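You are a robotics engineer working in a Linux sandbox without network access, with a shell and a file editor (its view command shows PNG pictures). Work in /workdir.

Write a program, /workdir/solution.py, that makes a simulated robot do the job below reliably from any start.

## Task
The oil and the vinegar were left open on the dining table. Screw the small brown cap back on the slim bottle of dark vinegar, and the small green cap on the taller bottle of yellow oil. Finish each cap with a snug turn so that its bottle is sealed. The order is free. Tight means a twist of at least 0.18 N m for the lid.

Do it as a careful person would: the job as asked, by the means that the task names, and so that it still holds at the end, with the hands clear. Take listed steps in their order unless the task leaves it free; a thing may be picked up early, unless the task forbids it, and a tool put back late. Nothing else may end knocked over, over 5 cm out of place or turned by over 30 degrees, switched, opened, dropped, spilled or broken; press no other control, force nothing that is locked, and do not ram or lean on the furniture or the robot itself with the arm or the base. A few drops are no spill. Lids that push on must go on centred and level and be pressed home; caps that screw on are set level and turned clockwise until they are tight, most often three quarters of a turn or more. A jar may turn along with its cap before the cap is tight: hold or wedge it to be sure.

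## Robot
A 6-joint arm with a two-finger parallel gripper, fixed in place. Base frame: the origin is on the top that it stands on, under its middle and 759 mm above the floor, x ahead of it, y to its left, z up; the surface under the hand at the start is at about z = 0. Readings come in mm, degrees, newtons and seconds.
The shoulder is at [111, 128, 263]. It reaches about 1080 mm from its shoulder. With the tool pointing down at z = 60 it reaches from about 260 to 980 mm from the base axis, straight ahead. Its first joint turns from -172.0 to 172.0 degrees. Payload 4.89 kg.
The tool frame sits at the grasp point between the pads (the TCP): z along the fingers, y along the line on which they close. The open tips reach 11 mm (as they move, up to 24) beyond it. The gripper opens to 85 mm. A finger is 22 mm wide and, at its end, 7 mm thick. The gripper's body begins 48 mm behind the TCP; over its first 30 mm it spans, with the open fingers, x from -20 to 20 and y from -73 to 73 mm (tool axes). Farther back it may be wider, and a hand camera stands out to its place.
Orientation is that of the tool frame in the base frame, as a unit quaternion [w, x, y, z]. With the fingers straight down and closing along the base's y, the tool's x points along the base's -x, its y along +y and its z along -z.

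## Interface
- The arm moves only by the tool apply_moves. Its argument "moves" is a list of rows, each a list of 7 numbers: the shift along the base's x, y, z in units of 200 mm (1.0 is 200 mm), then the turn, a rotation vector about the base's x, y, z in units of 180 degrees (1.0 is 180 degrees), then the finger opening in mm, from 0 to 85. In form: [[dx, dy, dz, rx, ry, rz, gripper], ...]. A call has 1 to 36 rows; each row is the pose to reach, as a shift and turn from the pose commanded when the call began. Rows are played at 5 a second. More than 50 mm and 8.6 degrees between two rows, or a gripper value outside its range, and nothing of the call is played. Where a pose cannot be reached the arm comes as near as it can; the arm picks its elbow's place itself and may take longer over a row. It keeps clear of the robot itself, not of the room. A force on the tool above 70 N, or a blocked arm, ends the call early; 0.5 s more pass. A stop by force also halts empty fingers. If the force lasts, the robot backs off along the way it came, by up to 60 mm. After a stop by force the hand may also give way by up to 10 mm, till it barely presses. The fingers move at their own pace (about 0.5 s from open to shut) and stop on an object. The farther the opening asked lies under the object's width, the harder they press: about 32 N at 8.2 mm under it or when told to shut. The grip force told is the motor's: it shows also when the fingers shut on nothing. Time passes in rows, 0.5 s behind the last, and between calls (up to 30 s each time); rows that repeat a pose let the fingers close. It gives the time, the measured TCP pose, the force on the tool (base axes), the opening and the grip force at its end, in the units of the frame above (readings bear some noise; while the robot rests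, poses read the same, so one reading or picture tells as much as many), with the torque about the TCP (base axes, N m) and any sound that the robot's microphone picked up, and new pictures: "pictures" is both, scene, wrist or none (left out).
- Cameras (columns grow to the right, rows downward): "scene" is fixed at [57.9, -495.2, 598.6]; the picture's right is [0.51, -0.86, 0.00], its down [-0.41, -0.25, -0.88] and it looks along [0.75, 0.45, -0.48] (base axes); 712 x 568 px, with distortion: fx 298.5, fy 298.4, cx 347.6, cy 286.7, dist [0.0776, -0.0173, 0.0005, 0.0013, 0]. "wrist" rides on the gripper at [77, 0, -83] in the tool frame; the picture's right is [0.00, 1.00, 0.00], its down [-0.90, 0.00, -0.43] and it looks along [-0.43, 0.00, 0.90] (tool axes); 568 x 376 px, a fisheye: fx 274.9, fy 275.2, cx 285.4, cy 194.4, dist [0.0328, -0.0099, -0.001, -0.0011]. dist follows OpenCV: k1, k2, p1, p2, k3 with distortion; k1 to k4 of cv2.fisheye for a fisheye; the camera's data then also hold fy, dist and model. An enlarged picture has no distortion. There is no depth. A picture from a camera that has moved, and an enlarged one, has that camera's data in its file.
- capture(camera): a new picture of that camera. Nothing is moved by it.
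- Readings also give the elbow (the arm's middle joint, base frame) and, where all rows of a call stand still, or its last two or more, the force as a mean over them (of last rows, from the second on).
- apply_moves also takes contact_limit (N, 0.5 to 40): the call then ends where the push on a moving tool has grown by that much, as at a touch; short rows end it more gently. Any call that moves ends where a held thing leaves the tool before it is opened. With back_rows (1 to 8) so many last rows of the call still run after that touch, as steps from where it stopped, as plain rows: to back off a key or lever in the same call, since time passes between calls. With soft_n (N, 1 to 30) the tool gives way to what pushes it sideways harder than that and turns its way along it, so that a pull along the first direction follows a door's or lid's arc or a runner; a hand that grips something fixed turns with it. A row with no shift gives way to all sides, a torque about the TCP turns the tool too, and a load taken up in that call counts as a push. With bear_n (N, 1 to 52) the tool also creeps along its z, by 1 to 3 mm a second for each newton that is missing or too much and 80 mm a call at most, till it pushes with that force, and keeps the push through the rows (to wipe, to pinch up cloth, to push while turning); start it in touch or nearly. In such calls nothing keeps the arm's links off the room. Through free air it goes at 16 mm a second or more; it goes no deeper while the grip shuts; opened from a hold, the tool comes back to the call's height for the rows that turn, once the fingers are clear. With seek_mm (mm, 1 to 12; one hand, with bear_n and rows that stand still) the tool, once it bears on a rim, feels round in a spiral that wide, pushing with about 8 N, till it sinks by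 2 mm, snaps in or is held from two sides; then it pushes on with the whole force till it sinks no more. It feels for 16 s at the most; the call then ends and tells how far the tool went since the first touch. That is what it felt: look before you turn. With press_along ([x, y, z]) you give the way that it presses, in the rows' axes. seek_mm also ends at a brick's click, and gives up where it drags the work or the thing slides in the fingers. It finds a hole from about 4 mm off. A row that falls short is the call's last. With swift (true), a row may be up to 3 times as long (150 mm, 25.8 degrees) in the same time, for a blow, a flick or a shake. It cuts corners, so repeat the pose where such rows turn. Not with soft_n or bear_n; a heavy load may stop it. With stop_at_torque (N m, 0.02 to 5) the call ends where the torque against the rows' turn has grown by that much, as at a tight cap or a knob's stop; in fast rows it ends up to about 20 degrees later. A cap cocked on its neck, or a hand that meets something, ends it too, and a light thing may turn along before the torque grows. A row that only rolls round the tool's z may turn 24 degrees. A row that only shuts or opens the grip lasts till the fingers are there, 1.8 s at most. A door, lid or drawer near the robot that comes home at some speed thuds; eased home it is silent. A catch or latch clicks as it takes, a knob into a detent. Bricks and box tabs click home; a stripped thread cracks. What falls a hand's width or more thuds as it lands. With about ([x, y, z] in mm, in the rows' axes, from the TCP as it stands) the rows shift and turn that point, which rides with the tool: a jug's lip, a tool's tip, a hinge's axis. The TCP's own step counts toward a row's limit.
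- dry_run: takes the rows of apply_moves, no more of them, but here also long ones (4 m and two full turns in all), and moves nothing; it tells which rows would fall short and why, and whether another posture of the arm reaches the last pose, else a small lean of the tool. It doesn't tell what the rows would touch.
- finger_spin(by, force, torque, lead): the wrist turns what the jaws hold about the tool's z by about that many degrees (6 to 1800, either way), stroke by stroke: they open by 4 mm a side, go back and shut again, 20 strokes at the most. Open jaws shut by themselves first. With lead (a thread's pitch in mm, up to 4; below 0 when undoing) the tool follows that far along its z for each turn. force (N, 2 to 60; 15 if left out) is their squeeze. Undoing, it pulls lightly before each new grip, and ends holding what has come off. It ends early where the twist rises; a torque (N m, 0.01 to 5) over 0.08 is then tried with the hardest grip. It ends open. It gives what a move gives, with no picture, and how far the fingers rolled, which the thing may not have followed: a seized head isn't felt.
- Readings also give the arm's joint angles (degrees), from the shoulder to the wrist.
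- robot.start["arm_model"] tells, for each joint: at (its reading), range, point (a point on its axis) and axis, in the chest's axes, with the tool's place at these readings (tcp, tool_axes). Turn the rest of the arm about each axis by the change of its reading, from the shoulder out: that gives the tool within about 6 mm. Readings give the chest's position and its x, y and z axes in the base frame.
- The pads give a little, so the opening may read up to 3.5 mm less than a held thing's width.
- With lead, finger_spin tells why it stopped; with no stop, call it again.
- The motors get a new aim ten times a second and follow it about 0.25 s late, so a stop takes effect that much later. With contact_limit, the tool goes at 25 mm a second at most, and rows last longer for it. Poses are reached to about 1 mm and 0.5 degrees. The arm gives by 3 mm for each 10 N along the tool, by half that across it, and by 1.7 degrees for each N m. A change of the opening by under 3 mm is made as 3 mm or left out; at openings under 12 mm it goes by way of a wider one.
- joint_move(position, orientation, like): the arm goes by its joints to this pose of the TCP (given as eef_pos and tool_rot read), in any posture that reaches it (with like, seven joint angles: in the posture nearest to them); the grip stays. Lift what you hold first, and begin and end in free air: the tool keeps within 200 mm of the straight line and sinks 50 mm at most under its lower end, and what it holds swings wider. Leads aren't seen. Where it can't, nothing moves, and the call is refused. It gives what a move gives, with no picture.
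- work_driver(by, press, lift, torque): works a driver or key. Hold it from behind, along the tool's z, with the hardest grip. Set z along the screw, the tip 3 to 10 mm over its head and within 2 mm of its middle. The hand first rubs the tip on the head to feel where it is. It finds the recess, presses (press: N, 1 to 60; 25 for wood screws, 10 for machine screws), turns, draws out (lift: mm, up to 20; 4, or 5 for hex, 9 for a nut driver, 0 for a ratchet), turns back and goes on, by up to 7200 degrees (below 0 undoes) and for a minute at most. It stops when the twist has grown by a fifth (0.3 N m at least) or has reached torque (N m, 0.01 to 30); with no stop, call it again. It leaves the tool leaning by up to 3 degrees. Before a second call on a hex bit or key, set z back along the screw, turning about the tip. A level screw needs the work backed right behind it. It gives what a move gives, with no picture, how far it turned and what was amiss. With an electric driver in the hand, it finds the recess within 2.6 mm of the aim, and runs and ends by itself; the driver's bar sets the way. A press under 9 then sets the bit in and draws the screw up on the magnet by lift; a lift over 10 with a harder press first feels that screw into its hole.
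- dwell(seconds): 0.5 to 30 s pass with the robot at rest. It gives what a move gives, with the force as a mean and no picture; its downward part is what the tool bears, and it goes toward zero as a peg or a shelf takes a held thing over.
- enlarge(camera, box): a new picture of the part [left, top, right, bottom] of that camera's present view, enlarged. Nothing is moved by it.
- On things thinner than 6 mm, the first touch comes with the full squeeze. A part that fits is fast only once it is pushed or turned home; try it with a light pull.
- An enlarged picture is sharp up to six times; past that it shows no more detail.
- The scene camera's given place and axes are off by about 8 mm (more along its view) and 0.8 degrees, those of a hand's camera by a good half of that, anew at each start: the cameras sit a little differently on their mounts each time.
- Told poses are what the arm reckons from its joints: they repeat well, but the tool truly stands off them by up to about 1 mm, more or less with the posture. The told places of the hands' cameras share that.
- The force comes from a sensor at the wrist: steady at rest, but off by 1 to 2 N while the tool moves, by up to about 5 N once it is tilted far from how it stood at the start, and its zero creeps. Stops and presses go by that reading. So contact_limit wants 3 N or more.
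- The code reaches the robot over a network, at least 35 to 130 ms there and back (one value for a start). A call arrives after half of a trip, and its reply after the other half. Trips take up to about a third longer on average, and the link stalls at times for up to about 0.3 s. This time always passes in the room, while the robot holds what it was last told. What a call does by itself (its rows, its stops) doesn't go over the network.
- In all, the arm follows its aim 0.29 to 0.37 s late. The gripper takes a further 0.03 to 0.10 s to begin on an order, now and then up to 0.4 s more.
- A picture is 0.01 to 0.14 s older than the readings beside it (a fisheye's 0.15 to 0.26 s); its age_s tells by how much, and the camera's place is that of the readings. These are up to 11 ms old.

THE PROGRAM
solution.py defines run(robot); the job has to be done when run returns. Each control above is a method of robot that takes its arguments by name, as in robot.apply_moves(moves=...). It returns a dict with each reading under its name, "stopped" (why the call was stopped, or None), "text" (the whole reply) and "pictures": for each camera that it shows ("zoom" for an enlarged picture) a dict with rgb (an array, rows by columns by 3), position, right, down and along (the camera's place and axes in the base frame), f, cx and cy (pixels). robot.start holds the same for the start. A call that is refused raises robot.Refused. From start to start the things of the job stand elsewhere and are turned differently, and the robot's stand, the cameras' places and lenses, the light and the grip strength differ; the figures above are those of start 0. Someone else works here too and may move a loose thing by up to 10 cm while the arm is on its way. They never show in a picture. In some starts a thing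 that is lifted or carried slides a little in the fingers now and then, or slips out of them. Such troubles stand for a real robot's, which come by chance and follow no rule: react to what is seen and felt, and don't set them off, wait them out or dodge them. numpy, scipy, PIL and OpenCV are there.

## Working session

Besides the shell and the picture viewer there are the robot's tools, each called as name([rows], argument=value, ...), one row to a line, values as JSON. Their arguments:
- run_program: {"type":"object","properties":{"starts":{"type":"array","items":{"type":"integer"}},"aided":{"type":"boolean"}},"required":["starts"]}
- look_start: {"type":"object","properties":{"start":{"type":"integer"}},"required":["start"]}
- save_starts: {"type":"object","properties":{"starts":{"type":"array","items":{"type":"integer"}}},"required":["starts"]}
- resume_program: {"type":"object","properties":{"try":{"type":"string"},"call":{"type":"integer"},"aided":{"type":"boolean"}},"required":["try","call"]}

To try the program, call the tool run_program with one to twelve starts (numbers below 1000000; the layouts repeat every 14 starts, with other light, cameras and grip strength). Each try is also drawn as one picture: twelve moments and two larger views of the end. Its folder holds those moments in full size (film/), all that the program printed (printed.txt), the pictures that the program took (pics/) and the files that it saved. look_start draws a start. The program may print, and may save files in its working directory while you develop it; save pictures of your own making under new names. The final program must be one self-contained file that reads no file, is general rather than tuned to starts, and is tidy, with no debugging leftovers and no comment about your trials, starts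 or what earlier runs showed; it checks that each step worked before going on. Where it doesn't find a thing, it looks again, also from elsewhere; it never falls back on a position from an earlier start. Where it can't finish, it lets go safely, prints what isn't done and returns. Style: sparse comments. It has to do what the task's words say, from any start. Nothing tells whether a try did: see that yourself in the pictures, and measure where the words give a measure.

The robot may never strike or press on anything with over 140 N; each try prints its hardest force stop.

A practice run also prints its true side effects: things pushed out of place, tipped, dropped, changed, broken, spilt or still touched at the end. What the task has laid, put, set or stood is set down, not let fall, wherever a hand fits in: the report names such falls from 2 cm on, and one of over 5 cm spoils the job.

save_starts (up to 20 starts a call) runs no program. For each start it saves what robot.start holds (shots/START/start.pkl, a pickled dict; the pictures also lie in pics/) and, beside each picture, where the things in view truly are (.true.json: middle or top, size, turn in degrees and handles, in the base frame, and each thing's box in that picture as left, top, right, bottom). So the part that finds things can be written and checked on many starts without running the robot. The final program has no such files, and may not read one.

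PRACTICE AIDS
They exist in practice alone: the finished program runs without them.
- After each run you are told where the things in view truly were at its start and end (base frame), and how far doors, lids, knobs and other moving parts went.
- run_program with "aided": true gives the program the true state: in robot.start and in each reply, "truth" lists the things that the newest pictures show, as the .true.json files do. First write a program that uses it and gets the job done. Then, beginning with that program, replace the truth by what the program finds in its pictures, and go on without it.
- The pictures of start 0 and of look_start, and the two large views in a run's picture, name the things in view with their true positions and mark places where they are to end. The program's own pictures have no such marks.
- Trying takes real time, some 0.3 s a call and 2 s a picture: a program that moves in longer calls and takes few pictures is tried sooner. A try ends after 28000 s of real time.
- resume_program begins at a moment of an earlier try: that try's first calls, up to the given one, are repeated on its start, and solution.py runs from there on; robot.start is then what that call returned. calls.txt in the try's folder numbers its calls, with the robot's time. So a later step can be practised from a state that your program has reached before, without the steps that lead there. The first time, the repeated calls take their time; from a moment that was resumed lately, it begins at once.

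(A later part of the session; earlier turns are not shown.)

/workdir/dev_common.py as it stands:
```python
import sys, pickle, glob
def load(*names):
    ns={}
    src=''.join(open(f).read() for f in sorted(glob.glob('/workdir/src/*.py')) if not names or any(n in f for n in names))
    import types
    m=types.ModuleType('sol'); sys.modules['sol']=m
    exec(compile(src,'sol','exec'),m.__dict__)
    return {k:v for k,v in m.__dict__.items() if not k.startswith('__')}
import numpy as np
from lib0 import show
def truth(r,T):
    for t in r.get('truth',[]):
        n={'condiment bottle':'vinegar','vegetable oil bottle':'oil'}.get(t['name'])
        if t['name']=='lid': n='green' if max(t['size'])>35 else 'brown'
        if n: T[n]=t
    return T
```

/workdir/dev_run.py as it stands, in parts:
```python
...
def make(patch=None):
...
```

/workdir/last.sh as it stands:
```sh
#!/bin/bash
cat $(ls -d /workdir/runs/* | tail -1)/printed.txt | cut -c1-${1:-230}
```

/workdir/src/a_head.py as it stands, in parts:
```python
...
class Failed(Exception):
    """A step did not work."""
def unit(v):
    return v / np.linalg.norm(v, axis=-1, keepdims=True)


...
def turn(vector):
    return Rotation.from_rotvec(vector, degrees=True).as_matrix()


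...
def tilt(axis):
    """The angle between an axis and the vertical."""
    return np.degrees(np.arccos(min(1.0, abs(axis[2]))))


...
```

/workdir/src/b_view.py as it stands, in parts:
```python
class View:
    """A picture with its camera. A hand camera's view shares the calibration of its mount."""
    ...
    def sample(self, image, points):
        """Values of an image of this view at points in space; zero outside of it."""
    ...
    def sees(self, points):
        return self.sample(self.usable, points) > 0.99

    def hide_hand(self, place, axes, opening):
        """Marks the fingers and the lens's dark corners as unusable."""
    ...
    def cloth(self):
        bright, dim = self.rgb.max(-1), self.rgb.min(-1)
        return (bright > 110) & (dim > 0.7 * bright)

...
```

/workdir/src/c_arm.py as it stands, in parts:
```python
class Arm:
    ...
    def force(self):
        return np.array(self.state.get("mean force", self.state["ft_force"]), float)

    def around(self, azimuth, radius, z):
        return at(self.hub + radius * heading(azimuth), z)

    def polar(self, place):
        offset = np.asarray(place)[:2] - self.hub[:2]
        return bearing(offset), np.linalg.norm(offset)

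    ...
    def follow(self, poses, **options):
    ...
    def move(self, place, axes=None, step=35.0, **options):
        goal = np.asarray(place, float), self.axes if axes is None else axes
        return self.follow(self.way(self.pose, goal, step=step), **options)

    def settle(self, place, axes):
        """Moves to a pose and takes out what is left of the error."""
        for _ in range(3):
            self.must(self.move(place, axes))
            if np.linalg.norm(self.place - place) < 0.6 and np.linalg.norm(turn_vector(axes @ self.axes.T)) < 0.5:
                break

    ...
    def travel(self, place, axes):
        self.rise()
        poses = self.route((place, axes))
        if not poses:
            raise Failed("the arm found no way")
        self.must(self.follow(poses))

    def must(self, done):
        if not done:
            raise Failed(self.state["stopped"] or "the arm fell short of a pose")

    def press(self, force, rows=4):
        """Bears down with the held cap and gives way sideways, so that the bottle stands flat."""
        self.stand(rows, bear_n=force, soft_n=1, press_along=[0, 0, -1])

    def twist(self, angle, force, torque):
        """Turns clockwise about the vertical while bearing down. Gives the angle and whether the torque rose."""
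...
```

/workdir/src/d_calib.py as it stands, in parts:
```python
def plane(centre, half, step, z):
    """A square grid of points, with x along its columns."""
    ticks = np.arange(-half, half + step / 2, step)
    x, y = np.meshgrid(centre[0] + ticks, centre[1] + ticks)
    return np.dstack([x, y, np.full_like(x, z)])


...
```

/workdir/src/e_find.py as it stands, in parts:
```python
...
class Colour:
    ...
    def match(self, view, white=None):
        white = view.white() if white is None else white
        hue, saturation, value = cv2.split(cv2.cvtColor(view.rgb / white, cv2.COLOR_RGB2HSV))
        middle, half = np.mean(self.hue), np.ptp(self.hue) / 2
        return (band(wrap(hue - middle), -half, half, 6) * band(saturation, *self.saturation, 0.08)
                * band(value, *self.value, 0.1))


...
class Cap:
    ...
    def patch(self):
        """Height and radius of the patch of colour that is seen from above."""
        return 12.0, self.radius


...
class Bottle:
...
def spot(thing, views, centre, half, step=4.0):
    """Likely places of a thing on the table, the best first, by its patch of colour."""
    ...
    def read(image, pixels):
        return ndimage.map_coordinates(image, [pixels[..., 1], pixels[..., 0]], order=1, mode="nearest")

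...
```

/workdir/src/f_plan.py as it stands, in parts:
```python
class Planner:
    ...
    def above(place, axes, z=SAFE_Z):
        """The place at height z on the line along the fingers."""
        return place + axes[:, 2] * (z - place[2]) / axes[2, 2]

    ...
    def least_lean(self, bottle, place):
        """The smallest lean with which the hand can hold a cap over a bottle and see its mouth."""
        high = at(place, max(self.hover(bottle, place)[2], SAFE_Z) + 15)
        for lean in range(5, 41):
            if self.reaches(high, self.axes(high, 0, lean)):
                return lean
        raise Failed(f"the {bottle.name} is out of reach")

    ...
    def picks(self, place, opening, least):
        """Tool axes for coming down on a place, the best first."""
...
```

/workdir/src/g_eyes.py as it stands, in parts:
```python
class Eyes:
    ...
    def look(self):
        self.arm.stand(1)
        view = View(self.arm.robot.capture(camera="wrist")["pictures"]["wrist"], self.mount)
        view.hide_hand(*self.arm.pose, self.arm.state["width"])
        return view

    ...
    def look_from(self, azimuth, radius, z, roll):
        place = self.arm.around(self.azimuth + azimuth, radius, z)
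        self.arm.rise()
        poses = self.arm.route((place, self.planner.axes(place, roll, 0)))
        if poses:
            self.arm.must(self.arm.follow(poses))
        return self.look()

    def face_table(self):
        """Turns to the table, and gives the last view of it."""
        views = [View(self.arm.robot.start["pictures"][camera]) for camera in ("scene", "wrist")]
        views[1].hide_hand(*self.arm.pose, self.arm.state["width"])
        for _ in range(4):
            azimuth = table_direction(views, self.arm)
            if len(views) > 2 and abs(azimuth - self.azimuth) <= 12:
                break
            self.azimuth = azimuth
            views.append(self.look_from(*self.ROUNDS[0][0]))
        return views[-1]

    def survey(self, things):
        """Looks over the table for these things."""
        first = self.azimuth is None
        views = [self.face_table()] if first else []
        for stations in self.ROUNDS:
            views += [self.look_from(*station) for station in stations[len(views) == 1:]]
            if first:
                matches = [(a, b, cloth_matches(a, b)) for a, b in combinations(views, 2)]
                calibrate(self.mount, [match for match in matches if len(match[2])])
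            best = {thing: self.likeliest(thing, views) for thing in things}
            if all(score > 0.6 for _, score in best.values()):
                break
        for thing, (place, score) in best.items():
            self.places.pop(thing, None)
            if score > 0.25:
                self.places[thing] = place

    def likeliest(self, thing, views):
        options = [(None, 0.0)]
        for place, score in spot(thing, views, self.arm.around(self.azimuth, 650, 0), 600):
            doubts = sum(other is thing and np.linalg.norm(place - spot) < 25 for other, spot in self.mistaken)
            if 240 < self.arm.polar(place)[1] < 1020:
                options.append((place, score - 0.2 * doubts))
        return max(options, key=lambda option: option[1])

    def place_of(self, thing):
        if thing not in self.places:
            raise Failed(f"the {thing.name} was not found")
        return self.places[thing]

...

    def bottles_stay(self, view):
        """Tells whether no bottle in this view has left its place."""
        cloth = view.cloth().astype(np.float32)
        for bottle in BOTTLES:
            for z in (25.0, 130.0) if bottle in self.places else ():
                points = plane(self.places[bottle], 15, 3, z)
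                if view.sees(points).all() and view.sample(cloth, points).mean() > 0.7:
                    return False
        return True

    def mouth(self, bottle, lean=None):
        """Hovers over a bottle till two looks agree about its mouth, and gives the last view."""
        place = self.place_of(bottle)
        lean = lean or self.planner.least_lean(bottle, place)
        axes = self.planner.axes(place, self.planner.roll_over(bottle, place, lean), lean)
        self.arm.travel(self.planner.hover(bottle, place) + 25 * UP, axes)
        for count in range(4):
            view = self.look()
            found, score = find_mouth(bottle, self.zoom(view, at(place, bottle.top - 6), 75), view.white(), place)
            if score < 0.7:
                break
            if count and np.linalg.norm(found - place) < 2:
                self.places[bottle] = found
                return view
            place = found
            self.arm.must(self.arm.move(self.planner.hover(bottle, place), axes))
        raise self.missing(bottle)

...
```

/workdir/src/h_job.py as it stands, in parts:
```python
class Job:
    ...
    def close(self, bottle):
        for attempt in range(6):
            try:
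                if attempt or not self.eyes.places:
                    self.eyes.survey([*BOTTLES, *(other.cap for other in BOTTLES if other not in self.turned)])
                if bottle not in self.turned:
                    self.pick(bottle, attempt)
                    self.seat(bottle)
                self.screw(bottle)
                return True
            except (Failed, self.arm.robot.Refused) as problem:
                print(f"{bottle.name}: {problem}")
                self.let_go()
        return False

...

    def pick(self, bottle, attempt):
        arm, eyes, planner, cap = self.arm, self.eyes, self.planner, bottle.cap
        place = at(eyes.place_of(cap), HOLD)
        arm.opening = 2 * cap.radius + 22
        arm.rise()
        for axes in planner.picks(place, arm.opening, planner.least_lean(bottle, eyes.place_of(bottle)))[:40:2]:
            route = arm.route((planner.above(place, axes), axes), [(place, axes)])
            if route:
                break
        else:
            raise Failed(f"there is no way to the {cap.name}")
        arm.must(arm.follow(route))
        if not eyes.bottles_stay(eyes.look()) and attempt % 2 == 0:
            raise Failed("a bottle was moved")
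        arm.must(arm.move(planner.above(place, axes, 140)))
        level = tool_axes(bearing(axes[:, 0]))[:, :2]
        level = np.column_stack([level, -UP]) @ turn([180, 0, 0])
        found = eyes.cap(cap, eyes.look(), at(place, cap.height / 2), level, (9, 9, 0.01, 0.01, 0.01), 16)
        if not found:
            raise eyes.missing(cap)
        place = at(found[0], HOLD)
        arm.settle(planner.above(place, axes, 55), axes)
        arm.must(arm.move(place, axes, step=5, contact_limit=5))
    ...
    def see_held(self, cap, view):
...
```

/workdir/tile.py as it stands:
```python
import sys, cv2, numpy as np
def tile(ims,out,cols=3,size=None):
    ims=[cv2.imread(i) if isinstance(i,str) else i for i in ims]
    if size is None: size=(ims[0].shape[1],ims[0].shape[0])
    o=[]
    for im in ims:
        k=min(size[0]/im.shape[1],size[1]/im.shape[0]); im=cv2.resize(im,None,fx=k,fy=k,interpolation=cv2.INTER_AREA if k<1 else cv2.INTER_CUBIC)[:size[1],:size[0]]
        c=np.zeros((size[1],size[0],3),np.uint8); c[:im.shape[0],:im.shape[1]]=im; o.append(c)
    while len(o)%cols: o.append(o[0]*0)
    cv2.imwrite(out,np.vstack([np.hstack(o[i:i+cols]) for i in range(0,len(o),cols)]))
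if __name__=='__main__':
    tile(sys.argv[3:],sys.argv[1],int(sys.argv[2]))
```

```bash
cd /workdir && cat > t_stay.py <<'E'
from dev_common import *
globals().update(load())
np.set_printoptions(precision=2,suppress=True,linewidth=200)
rng=np.random.default_rng(0); out={}
for f in sorted(glob.glob('runs/019_*/data.pkl')):
    D=pickle.load(open(f,'rb')); T={}
    for d in D:
        for k,v in d['truth'].items(): T.setdefault(k,v)
    for d in D:
        if d['kind']!='capture' or not(abs(d['place'][2]-335)<3 and d['width']>45): continue
        v=View(d['pic'],d['mount']); v.hide_hand(d['place'],d['axes'],d['width']); cl=v.cloth().astype(np.float32)
        for b,n in ((VINEGAR,'vinegar'),(OIL,'oil')):
            c=np.array(T[n]['centre'][:2]); m=b.colour.match(v); row=[];row2=[]
            for z in range(10,170,20):
                P=plane(c,12,3,z); ok=v.sees(P).all(); row.append(v.sample(cl,P).mean() if ok else np.nan); row2.append(v.sample(m,P).mean() if ok else np.nan)
            print(f[9:16],n[:3],int(np.linalg.norm(c-d['place'][:2])),np.array(row),np.array(row2))
E
python3 t_stay.py
```

```text
start28 vin 145 [0.47 0.56 0.41 0.17 0.    nan  nan  nan] [0.   0.03 0.26 0.71 1.    nan  nan  nan]
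start28 oil 220 [0.74 0.96 1.   0.98  nan  nan  nan  nan] [0.03 0.   0.   0.    nan  nan  nan  nan]
start28 vin 147 [0.46 0.54 0.44 0.19 0.    nan  nan  nan] [0.   0.02 0.24 0.68 0.99  nan  nan  nan]
start28 oil 224 [0.73 0.97 1.   1.    nan  nan  nan  nan] [0.09 0.   0.   0.    nan  nan  nan  nan]
start28 vin 256 [0.04 0.07 0.53 0.3  0.17 0.   0.07 0.64] [0.   0.   0.   0.1  0.7  1.   0.61 0.  ]
start28 oil 442 [nan nan nan nan nan nan nan nan] [nan nan nan nan nan nan nan nan]
start29 vin 139 [0.   0.   0.   0.   0.   0.   0.   0.28] [0.43 0.4  0.47 0.62 0.85 1.   1.   0.68]
start29 oil 218 [0.77 0.92 0.93 0.74 0.18 0.09 0.03 0.02] [0.01 0.   0.   0.06 0.54 0.81 0.91 0.96]
start29 vin 142 [0.   0.   0.   0.   0.   0.   0.   0.29] [0.43 0.41 0.5  0.65 0.87 1.   1.   0.66]
start29 oil 215 [0.79 0.92 0.92 0.72 0.16 0.1  0.04 0.02] [0.   0.   0.   0.08 0.57 0.82 0.93 0.97]
start29 vin 310 [nan nan nan nan nan nan nan nan] [nan nan nan nan nan nan nan nan]
start29 oil 191 [0.93 1.    nan  nan  nan  nan  nan  nan] [ 0.  0. nan nan nan nan nan nan]
start29 vin 310 [nan nan nan nan nan nan nan nan] [nan nan nan nan nan nan nan nan]
start29 oil 191 [0.94 1.    nan  nan  nan  nan  nan  nan] [ 0.  0. nan nan nan nan nan nan]
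start30 vin 307 [nan nan nan nan nan nan nan nan] [nan nan nan nan nan nan nan nan]
start30 oil 294 [0.83 1.   1.   0.79 0.2  0.    nan  nan] [0.03 0.   0.   0.1  0.71 0.99  nan  nan]
start30 vin 307 [nan nan nan nan nan nan nan nan] [nan nan nan nan nan nan nan nan]
start30 oil 295 [0.84 1.   1.   0.81 0.21 0.    nan  nan] [0.08 0.   0.   0.14 0.65 0.74  nan  nan]
start30 vin 150 [0.01 0.   0.   0.   0.   0.   0.   0.18] [0.42 0.5  0.62 0.71 0.87 0.99 1.   0.78]
start30 oil 343 [nan nan nan nan nan nan nan nan] [nan nan nan nan nan nan nan nan]
start31 vin 292 [0.   0.   0.41 0.28 0.22 0.01 0.    nan] [0.   0.   0.04 0.15 0.62 0.96 0.81  nan]
start31 oil 198 [nan nan nan nan nan nan nan nan] [nan nan nan nan nan nan nan nan]
start31 vin 136 [0.78 0.78 0.58 0.23  nan  nan  nan  nan] [0.07 0.07 0.28 0.68  nan  nan  nan  nan]
start31 oil 338 [0.22 0.81 0.87 0.88 0.67 0.02 0.05 0.29] [0.59 0.01 0.   0.   0.   0.43 0.89 0.68]
start31 vin 139 [0.91 0.91 0.74 0.32  nan  nan  nan  nan] [0.   0.   0.14 0.6   nan  nan  nan  nan]
start31 oil 331 [0.27 0.78 0.81 0.81 0.54 0.07 0.02 0.03] [0.54 0.   0.   0.   0.   0.45 0.94 0.92]
```

```bash
cd /workdir && cat > t_stay.py <<'E'
from dev_common import *
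globals().update(load())
np.set_printoptions(precision=2,suppress=True,linewidth=200)
out={}
for f in sorted(glob.glob('runs/019_*/data.pkl')):
    D=pickle.load(open(f,'rb')); T={}
    for d in D:
        for k,v in d['truth'].items(): T.setdefault(k,v)
    for d in D:
        if d['kind']!='capture' or not(d['place'][2]>330 and d['width']>45): continue
        v=View(d['pic'],D[-1]['mount']); v.hide_hand(d['place'],d['axes'],d['width'])
        for b,n in ((VINEGAR,'vinegar'),(OIL,'oil')):
            c=np.array(T[n]['centre'][:2]); 
            if not v.sees(plane(c,b.patch[1],4,b.patch[0])).all(): continue
            r=spot(b,[v],c,200); r=sorted(r,key=lambda x:np.linalg.norm(x[0]-c))
            ang=tilt(unit(at(c,b.patch[0])-v.place))
            out.setdefault(n,[]).append((round(ang),round(np.linalg.norm(r[0][0]-c)) if r else 999,round(float(r[0][1]),2) if r else 0))
for n in out: print(n,sorted(set(out[n])))
E
python3 t_stay.py
```

```text
vinegar [(8, 4, 0.29), (9, 0, 0.24), (14, 8, 0.52), (14, 8, 0.53), (17, 4, 0.62), (18, 4, 0.63), (18, 6, 0.62), (18, 6, 0.63), (18, 6, 0.67), (26, 6, 0.71), (27, 6, 0.71), (28, 0, 0.68), (28, 0, 0.71), (28, 4, 0.69), (35, 4, 0.66), (37, 0, 0.66), (37, 0, 0.67), (37, 0, 0.68), (38, 6, 0.67), (45, 9, 0.7)]
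oil [(14, 4, 0.54), (14, 4, 0.55), (17, 6, 0.63), (18, 6, 0.64), (18, 9, 0.64), (22, 0, 0.7), (22, 4, 0.7), (26, 0, 0.71), (27, 0, 0.7), (31, 0, 0.61), (32, 0, 0.61), (36, 4, 0.71), (37, 13, 0.69), (45, 23, 0.65), (55, 20, 0.61)]
```

```bash
cd /workdir && python3 - <<'E'
s=open('src/g_eyes.py').read()
old=s[s.index('    def bottles_stay'):s.index('    def mouth(')]
new='''    def moved(self, view):
        """Tells whether a bottle that this view should show has left its place."""
        for bottle in BOTTLES:
            place = self.places.get(bottle)
            if place is not None and view.sees(plane(place, bottle.patch[1], 4, bottle.patch[0])).all():
                if all(np.linalg.norm(found - place) > 25 for found, _ in spot(bottle, [view], place, 200)):
                    return True
        return False

'''
s=s.replace(old,new)
s=s.replace('''        place = self.arm.around(self.azimuth + azimuth, radius, z)
''','''        place = self.arm.around(azimuth, radius, z)
''').replace("views.append(self.look_from(*self.ROUNDS[0][0]))","views.append(self.look_from(azimuth, *self.ROUNDS[0][0][1:]))")
s=s.replace("views += [self.look_from(*station) for station in stations[len(views) == 1:]]","views += [self.look_from(self.azimuth + turned, *rest) for turned, *rest in stations[len(views) == 1:]]")
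s=s.replace("for other, spot in self.mistaken","for other, wrong in self.mistaken").replace("np.linalg.norm(place - spot) < 25","np.linalg.norm(place - wrong) < 25")
open('src/g_eyes.py','w').write(s)

s=open('src/h_job.py').read()
old=s[s.index('    def pick('):s.index('        arm.must(arm.move(planner.above(place, axes, 140)))')]
new='''    def survey(self):
        self.eyes.survey([*BOTTLES, *(bottle.cap for bottle in BOTTLES if bottle not in self.turned)])

    def approach(self, bottle):
        """Brings the open hand over a cap, and tells whether the bottles round it still stand as they did."""
        arm, eyes, planner, cap = self.arm, self.eyes, self.planner, bottle.cap
        place = at(eyes.place_of(cap), HOLD)
        azimuth, radius = arm.polar(place)
        arm.opening = 2 * cap.radius + 22
        overview = eyes.look_from(azimuth, np.clip(radius - 60, 400, 780), 430, 0)
        for axes in planner.picks(place, arm.opening, planner.least_lean(bottle, eyes.place_of(bottle)))[:40:2]:
            route = arm.route((planner.above(place, axes), axes), [(place, axes)])
            if route:
                arm.must(arm.follow(route))
                return not eyes.moved(overview) and not eyes.moved(eyes.look())
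        raise Failed(f"there is no way to the {cap.name}")

    def pick(self, bottle):
        arm, eyes, planner, cap = self.arm, self.eyes, self.planner, bottle.cap
        if not self.approach(bottle):
            print('moved?')
            self.survey()
            self.approach(bottle)
        place, axes = at(eyes.places[cap], HOLD), arm.axes
'''
s=s.replace(old,new)
s=s.replace("self.eyes.survey([*BOTTLES, *(other.cap for other in BOTTLES if other not in self.turned)])","self.survey()").replace("self.pick(bottle, attempt)","self.pick(bottle)")
open('src/h_job.py','w').write(s)
E
cat > solution.py <<'E'
import sys; sys.path.insert(0,'/workdir')
from dev_run import *
def patch(job,T):
    import sol; globals().update({k:v for k,v in vars(sol).items() if k!='run' and k[0]!='_'})
    a=job.arm; job.survey(); b=OIL; cap=b.cap; job.pick(b)
    centre,frame=job.see_held(cap,job.eyes.mouth(b,tilt(a.axes[:,2])))
    bottom=(centre-frame[:,2]*9-a.place)@a.axes; R0=a.axes; m=at(job.eyes.places[b],b.top)
    def S(tag):
        c,o=T['green'],T['oil']; print(tag,'z',round((a.place+a.axes@bottom)[2]-b.top,1),'F',a.force.round(1),'M',a.state['moment'],'cap',c['centre'],c['yaw'],c['tilt'],'oil',o['centre'][:2],o['yaw'],o['tilt'],(a.state['stopped'] or '')[:50],a.state.get('sound',''))
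    for t in (4,8,12,18):
        R=R0@turn([0,-t,0]); p=m-R@bottom
        a.settle(p+10*UP,R); a.move(p-22*UP,step=4,contact_limit=3); S(f'touch{t}')
        a.press(8); S('press'); a.press(16); S('press')
        ang,rose=a.twist(60,16,0.15); S(f'twist {ang:.0f}')
        ang,rose=a.twist(-ang-25,6,0.5); S(f'undo {ang:.0f}')
        a.press(2,6); a.move(a.place+35*UP,step=3,contact_limit=4); S('lift')
        if a.state['stopped']: break
        a.settle(m-R0@bottom+50*UP,R0); centre,frame=job.see_held(cap,job.eyes.look()); print('   held tilt',tilt(frame[:,2]).round(1),T['green']['tilt'])
        bottom=(centre-frame[:,2]*9-a.place)@a.axes
    a.travel(a.around(job.eyes.azimuth-30,500,450),job.planner.axes(a.around(job.eyes.azimuth-30,500,450),0,0))
run=make(patch)
E
```

```text
(no output)
```

run_program(starts=[37], aided=true)

```text
start 37: the program crashed; ended at 175 s after 123 calls; force stops 0; side effects: none; picture: runs/020_start37/film.png
truly, at the start (base frame, mm): condiment bottle middle [163.0, 859.0, 117.0], turned 80.0 degrees; vegetable oil bottle middle [191.0, 673.0, 137.0], turned -30.0 degrees; pomegranate middle [-10.0, 350.0, 44.0], turned -70.0 degrees; feijoa middle [-10.0, 428.0, 21.0], turned 180.0 degrees; persimmon middle [57.0, 389.0, 30.0], turned -41.0 degrees; persimmon middle [-78.0, 389.0, 31.0], turned -90.0 degrees
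truly, at the end (base frame, mm): condiment bottle middle [163.0, 859.0, 117.0], turned 80.0 degrees; vegetable oil bottle middle [190.0, 674.0, 137.0], turned -25.0 degrees; lid middle [434.0, 451.0, 9.0], turned 59.0 degrees
truly, parts that move: sunday evening lid turns from 0 (shut) to 85 (open) degrees: -0 at the start, -0 to -0 on the way, -0 at the end; saturday evening lid turns from 0 (shut) to 85 (open) degrees: -0 at the start, -0 to -0 on the way, -0 at the end; friday evening lid turns from 0 (shut) to 85 (open) degrees: -0 at the start, -0 to -0 on the way, -0 at the end; sunday morning lid turns from 0 (shut) to 85 (open) degrees: -0 at the start, -0 to -0 on the way, -0 at the end; saturday morning lid turns from 0 (shut) to 85 (open) degrees: -0 at the start, -0 to -0 on the way, -0 at the end; friday morning lid turns from 0 (shut) to 85 (open) degrees: -0 at the start, -0 to -0 on the way, -0 at the end; thursday evening lid turns from 0 (shut) to 85 (open) degrees: -0 at the start, -0 to -0 on the way, -0 at the end; wednesday evening lid turns from 0 (shut) to 85 (open) degrees: -0 at the start, -0 to -0 on the way, -0 at the end
5.0, 305.0] -92.0 0 oil [191.0, 673.0] -29.0 0  
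   held tilt 9.0 9
touch12 z -0.1 F [-0.2  0.1  0. ] M [0.03, -0.04, -0.04] cap [192.0, 673.0, 282.0] -121.0 3 oil [191.0, 673.0] -29.0 0 stopped in row 5: the force on the tool changed by 
press z -5.0 F [-0.4 -0.   2. ] M [-0.02, 0.02, -0.04] cap [192.0, 672.0, 278.0] -121.0 3 oil [191.0, 673.0] -29.0 0  
press z -12.1 F [-0.5  0.5 11.7] M [-0.11, 0.1, -0.03] cap [192.0, 673.0, 271.0] -121.0 0 oil [192.0, 673.0] -29.0 0  
twist 66 z -12.0 F [-0.6  1.8 14.6] M [-0.07, 0.07, -0.03] cap [192.0, 672.0, 270.0] 180.0 0 oil [192.0, 672.0] -29.0 0  
undo -100 z -11.5 F [1.3 0.6 5.8] M [-0.07, 0.04, -0.04] cap [188.0, 675.0, 271.0] -89.0 1 oil [190.0, 675.0] -26.0 1  
lift z 23.0 F [-0.5  1.  -1.1] M [-0.05, -0.05, -0.05] cap [187.0, 675.0, 306.0] -89.0 1 oil [191.0, 675.0] -26.0 1  
   held tilt 13.0 13
touch18 z 0.4 F [-0.1  0.4 -0.3] M [-0.02, 0.01, -0.03] cap [191.0, 673.0, 283.0] -120.0 6 oil [192.0, 674.0] -26.0 0 stopped in row 5: the force on the tool changed by 
press z -10.2 F [0.1 1.1 1. ] M [-0.05, 0.01, -0.03] cap [191.0, 672.0, 272.0] -120.0 6 oil [192.0, 673.0] -26.0 0  
press z -11.2 F [ 1.   1.3 12.3] M [-0.01, 0.04, -0.04] cap [192.0, 673.0, 272.0] -120.0 4 oil [192.0, 673.0] -26.0 0  
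twist 68 z -12.3 F [-0.8  2.3 16.6] M [-0.07, -0.14, 0.0] cap [195.0, 671.0, 270.0] -180.0 1 oil [194.0, 673.0] -27.0 1  
undo -103 z -11.8 F [1.8 0.3 8.1] M [-0.12, -0.03, -0.02] cap [188.0, 675.0, 271.0] -87.0 1 oil [190.0, 674.0] -25.0 1  
lift z 22.1 F [-0.1  1.  -0.9] M [-0.03, 0.01, -0.02] cap [188.0, 675.0, 305.0] -87.0 0 oil [190.0, 674.0] -25.0 1  
   held tilt 19.3 19
MOVED green [194.0, 675.0, 332.0] [434.0, 451.0, 9.0] 0 174.6
Traceback (most recent call last):
  File "/workdir/dev_run.py", line 37, in run
    if patch: patch(job[0],T)
              ~~~~~^^^^^^^^^^
  File "solution.py", line 20, in patch
    a.travel(a.around(job.eyes.azimuth-30,500,450),job.planner.axes(a.around(job.eyes.azimuth-30,500,450),0,0))
    ~~~~~~~~^^^^^^^^^^^^^^^^^^^^^^^^^^^^^^^^^^^^^^^^^^^^^^^^^^^^^^^^^^^^^^^^^^^^^^^^^^^^^^^^^^^^^^^^^^^^^^^^^^^
  File "sol", line 344, in travel
  File "sol", line 348, in must
sol.Failed: stopped in row 10: the held thing left the tool; the commanded pose is now the measured one
```

```bash
cd /workdir && ./last.sh | head -12 | cut -c1-220
```

```text
moved?
touch4 z 1.1 F [ 0.4 -1.1  0.4] M [0.1, 0.07, 0.02] cap [192.0, 674.0, 283.0] -124.0 4 oil [191.0, 673.0] -30.0 0 stopped in row 5: the force on the tool changed by 
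press z 1.1 F [ 0.3 -1.   7.1] M [-0.04, 0.14, 0.02] cap [192.0, 674.0, 283.0] -124.0 4 oil [191.0, 673.0] -30.0 0  
press z -1.4 F [ 0.8  1.  12.2] M [-0.04, 0.16, -0.02] cap [191.0, 674.0, 281.0] -124.0 4 oil [191.0, 673.0] -30.0 0  
twist 65 z -12.5 F [-0.8  2.2 15.7] M [0.06, 0.15, 0.04] cap [191.0, 672.0, 270.0] 176.0 0 oil [191.0, 673.0] -30.0 0  
undo -98 z -12.1 F [ 1.8 -0.1  7.2] M [-0.01, 0.16, 0.03] cap [189.0, 674.0, 271.0] -94.0 1 oil [190.0, 674.0] -30.0 0  
lift z 22.5 F [-0.6  0.8 -0.4] M [-0.09, -0.08, -0.04] cap [189.0, 674.0, 305.0] -93.0 1 oil [191.0, 673.0] -30.0 0  
   held tilt 6.4 6
touch8 z -11.8 F [0.2 1.5 0.4] M [-0.02, 0.02, -0.02] cap [191.0, 673.0, 271.0] -123.0 0 oil [191.0, 673.0] -30.0 0 stopped in row 8: the force on the tool changed by 
press z -11.8 F [-0.4  0.5  7.1] M [-0.04, 0.02, -0.01] cap [191.0, 673.0, 271.0] -123.0 0 oil [191.0, 673.0] -30.0 0  
press z -11.7 F [-1.2  0.2 14.3] M [-0.08, -0.02, -0.02] cap [191.0, 673.0, 271.0] -123.0 0 oil [191.0, 673.0] -30.0 0  
twist 66 z -12.5 F [-0.1  1.1 14.8] M [-0.03, -0.07, 0.08] cap [192.0, 672.0, 270.0] 177.0 0 oil [191.0, 673.0] -30.0 0  
```

```bash
cd /workdir && tail -4 runs/020_start37/log.txt | cut -c1-250; cat > t_stay.py <<'E'
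from dev_common import *
globals().update(load())
from tile import tile
ims=[]
for f in sorted(glob.glob(sys.argv[1])):
    D=pickle.load(open(f,'rb')); T={}
    for d in D:
        for k,v in d['truth'].items(): T.setdefault(k,v)
    for d in D:
        if d['kind']!='capture' or not(d['place'][2]>330 and 45<d['width']<70): continue
        v=View(d['pic'],D[-1]['mount']); v.hide_hand(d['place'],d['axes'],d['width'])
        for b,n in ((VINEGAR,'vinegar'),(OIL,'oil')):
            c=np.array(T[n]['centre'][:2]); 
            if not v.sees(plane(c,b.patch[1],4,b.patch[0])).all(): continue
            r=spot(b,[v],c,200); r=sorted(r,key=lambda x:np.linalg.norm(x[0]-c))
            ang=tilt(unit(at(c,b.patch[0])-v.place)); e=round(np.linalg.norm(r[0][0]-c)) if r else 999
            if e>15: print(f,n,round(ang),e,r[0][1] if r else 0); ims.append(np.ascontiguousarray(d['pic']['rgb'][...,::-1]))
ims.append(cv2.imread(sorted(glob.glob('runs/020_start37/film/*'))[-1]))
tile(ims[:6],'v/a.png',2,(640,430))
E
python3 t_stay.py 'runs/020*/data.pkl'
```

```text
2      t=169.6 p=191.6,675.1,351.1 yaw=-112.6 tl=15.3 F=-0.3,0.9,-0.5 M=-0.08,-0.04,-0.03 w=36.4 vege [190.0, 674.0, 137.0] y-25.0 t1 | lid [192.0, 676.0, 332.0] y-120.0 t19 
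2      t=170.7 p=192.8,674.3,351.1 yaw=-112.6 tl=15.3 F=-0.2,0.8,-0.4 M=-0.1,-0.03,-0.02 w=36.4 vege [190.0, 674.0, 137.0] y-25.0 t1 | lid [194.0, 675.0, 332.0] y-120.0 t19 
1      t=171.6 p=192.8,674.4,351 yaw=-112.6 tl=15.3 F=-0.32,0.71,-0.41 M=-0.11,-0.04,-0.04 w=36.4 vege [190.0, 674.0, 137.0] y-25.0 t1 | lid [194.0, 675.0, 332.0] y-120.0 t19 
16     t=174.6 p=399.2,452.6,415.5 yaw=-140.8 tl=5.3 F=0,0.9,-0.2 M=-0.13,0,-0.01 w=0.0  stopped in row 10: the held thing left the tool; the commanded pose is
runs/020_start37/data.pkl vinegar 61 999 0
runs/020_start37/data.pkl vinegar 61 999 0
```

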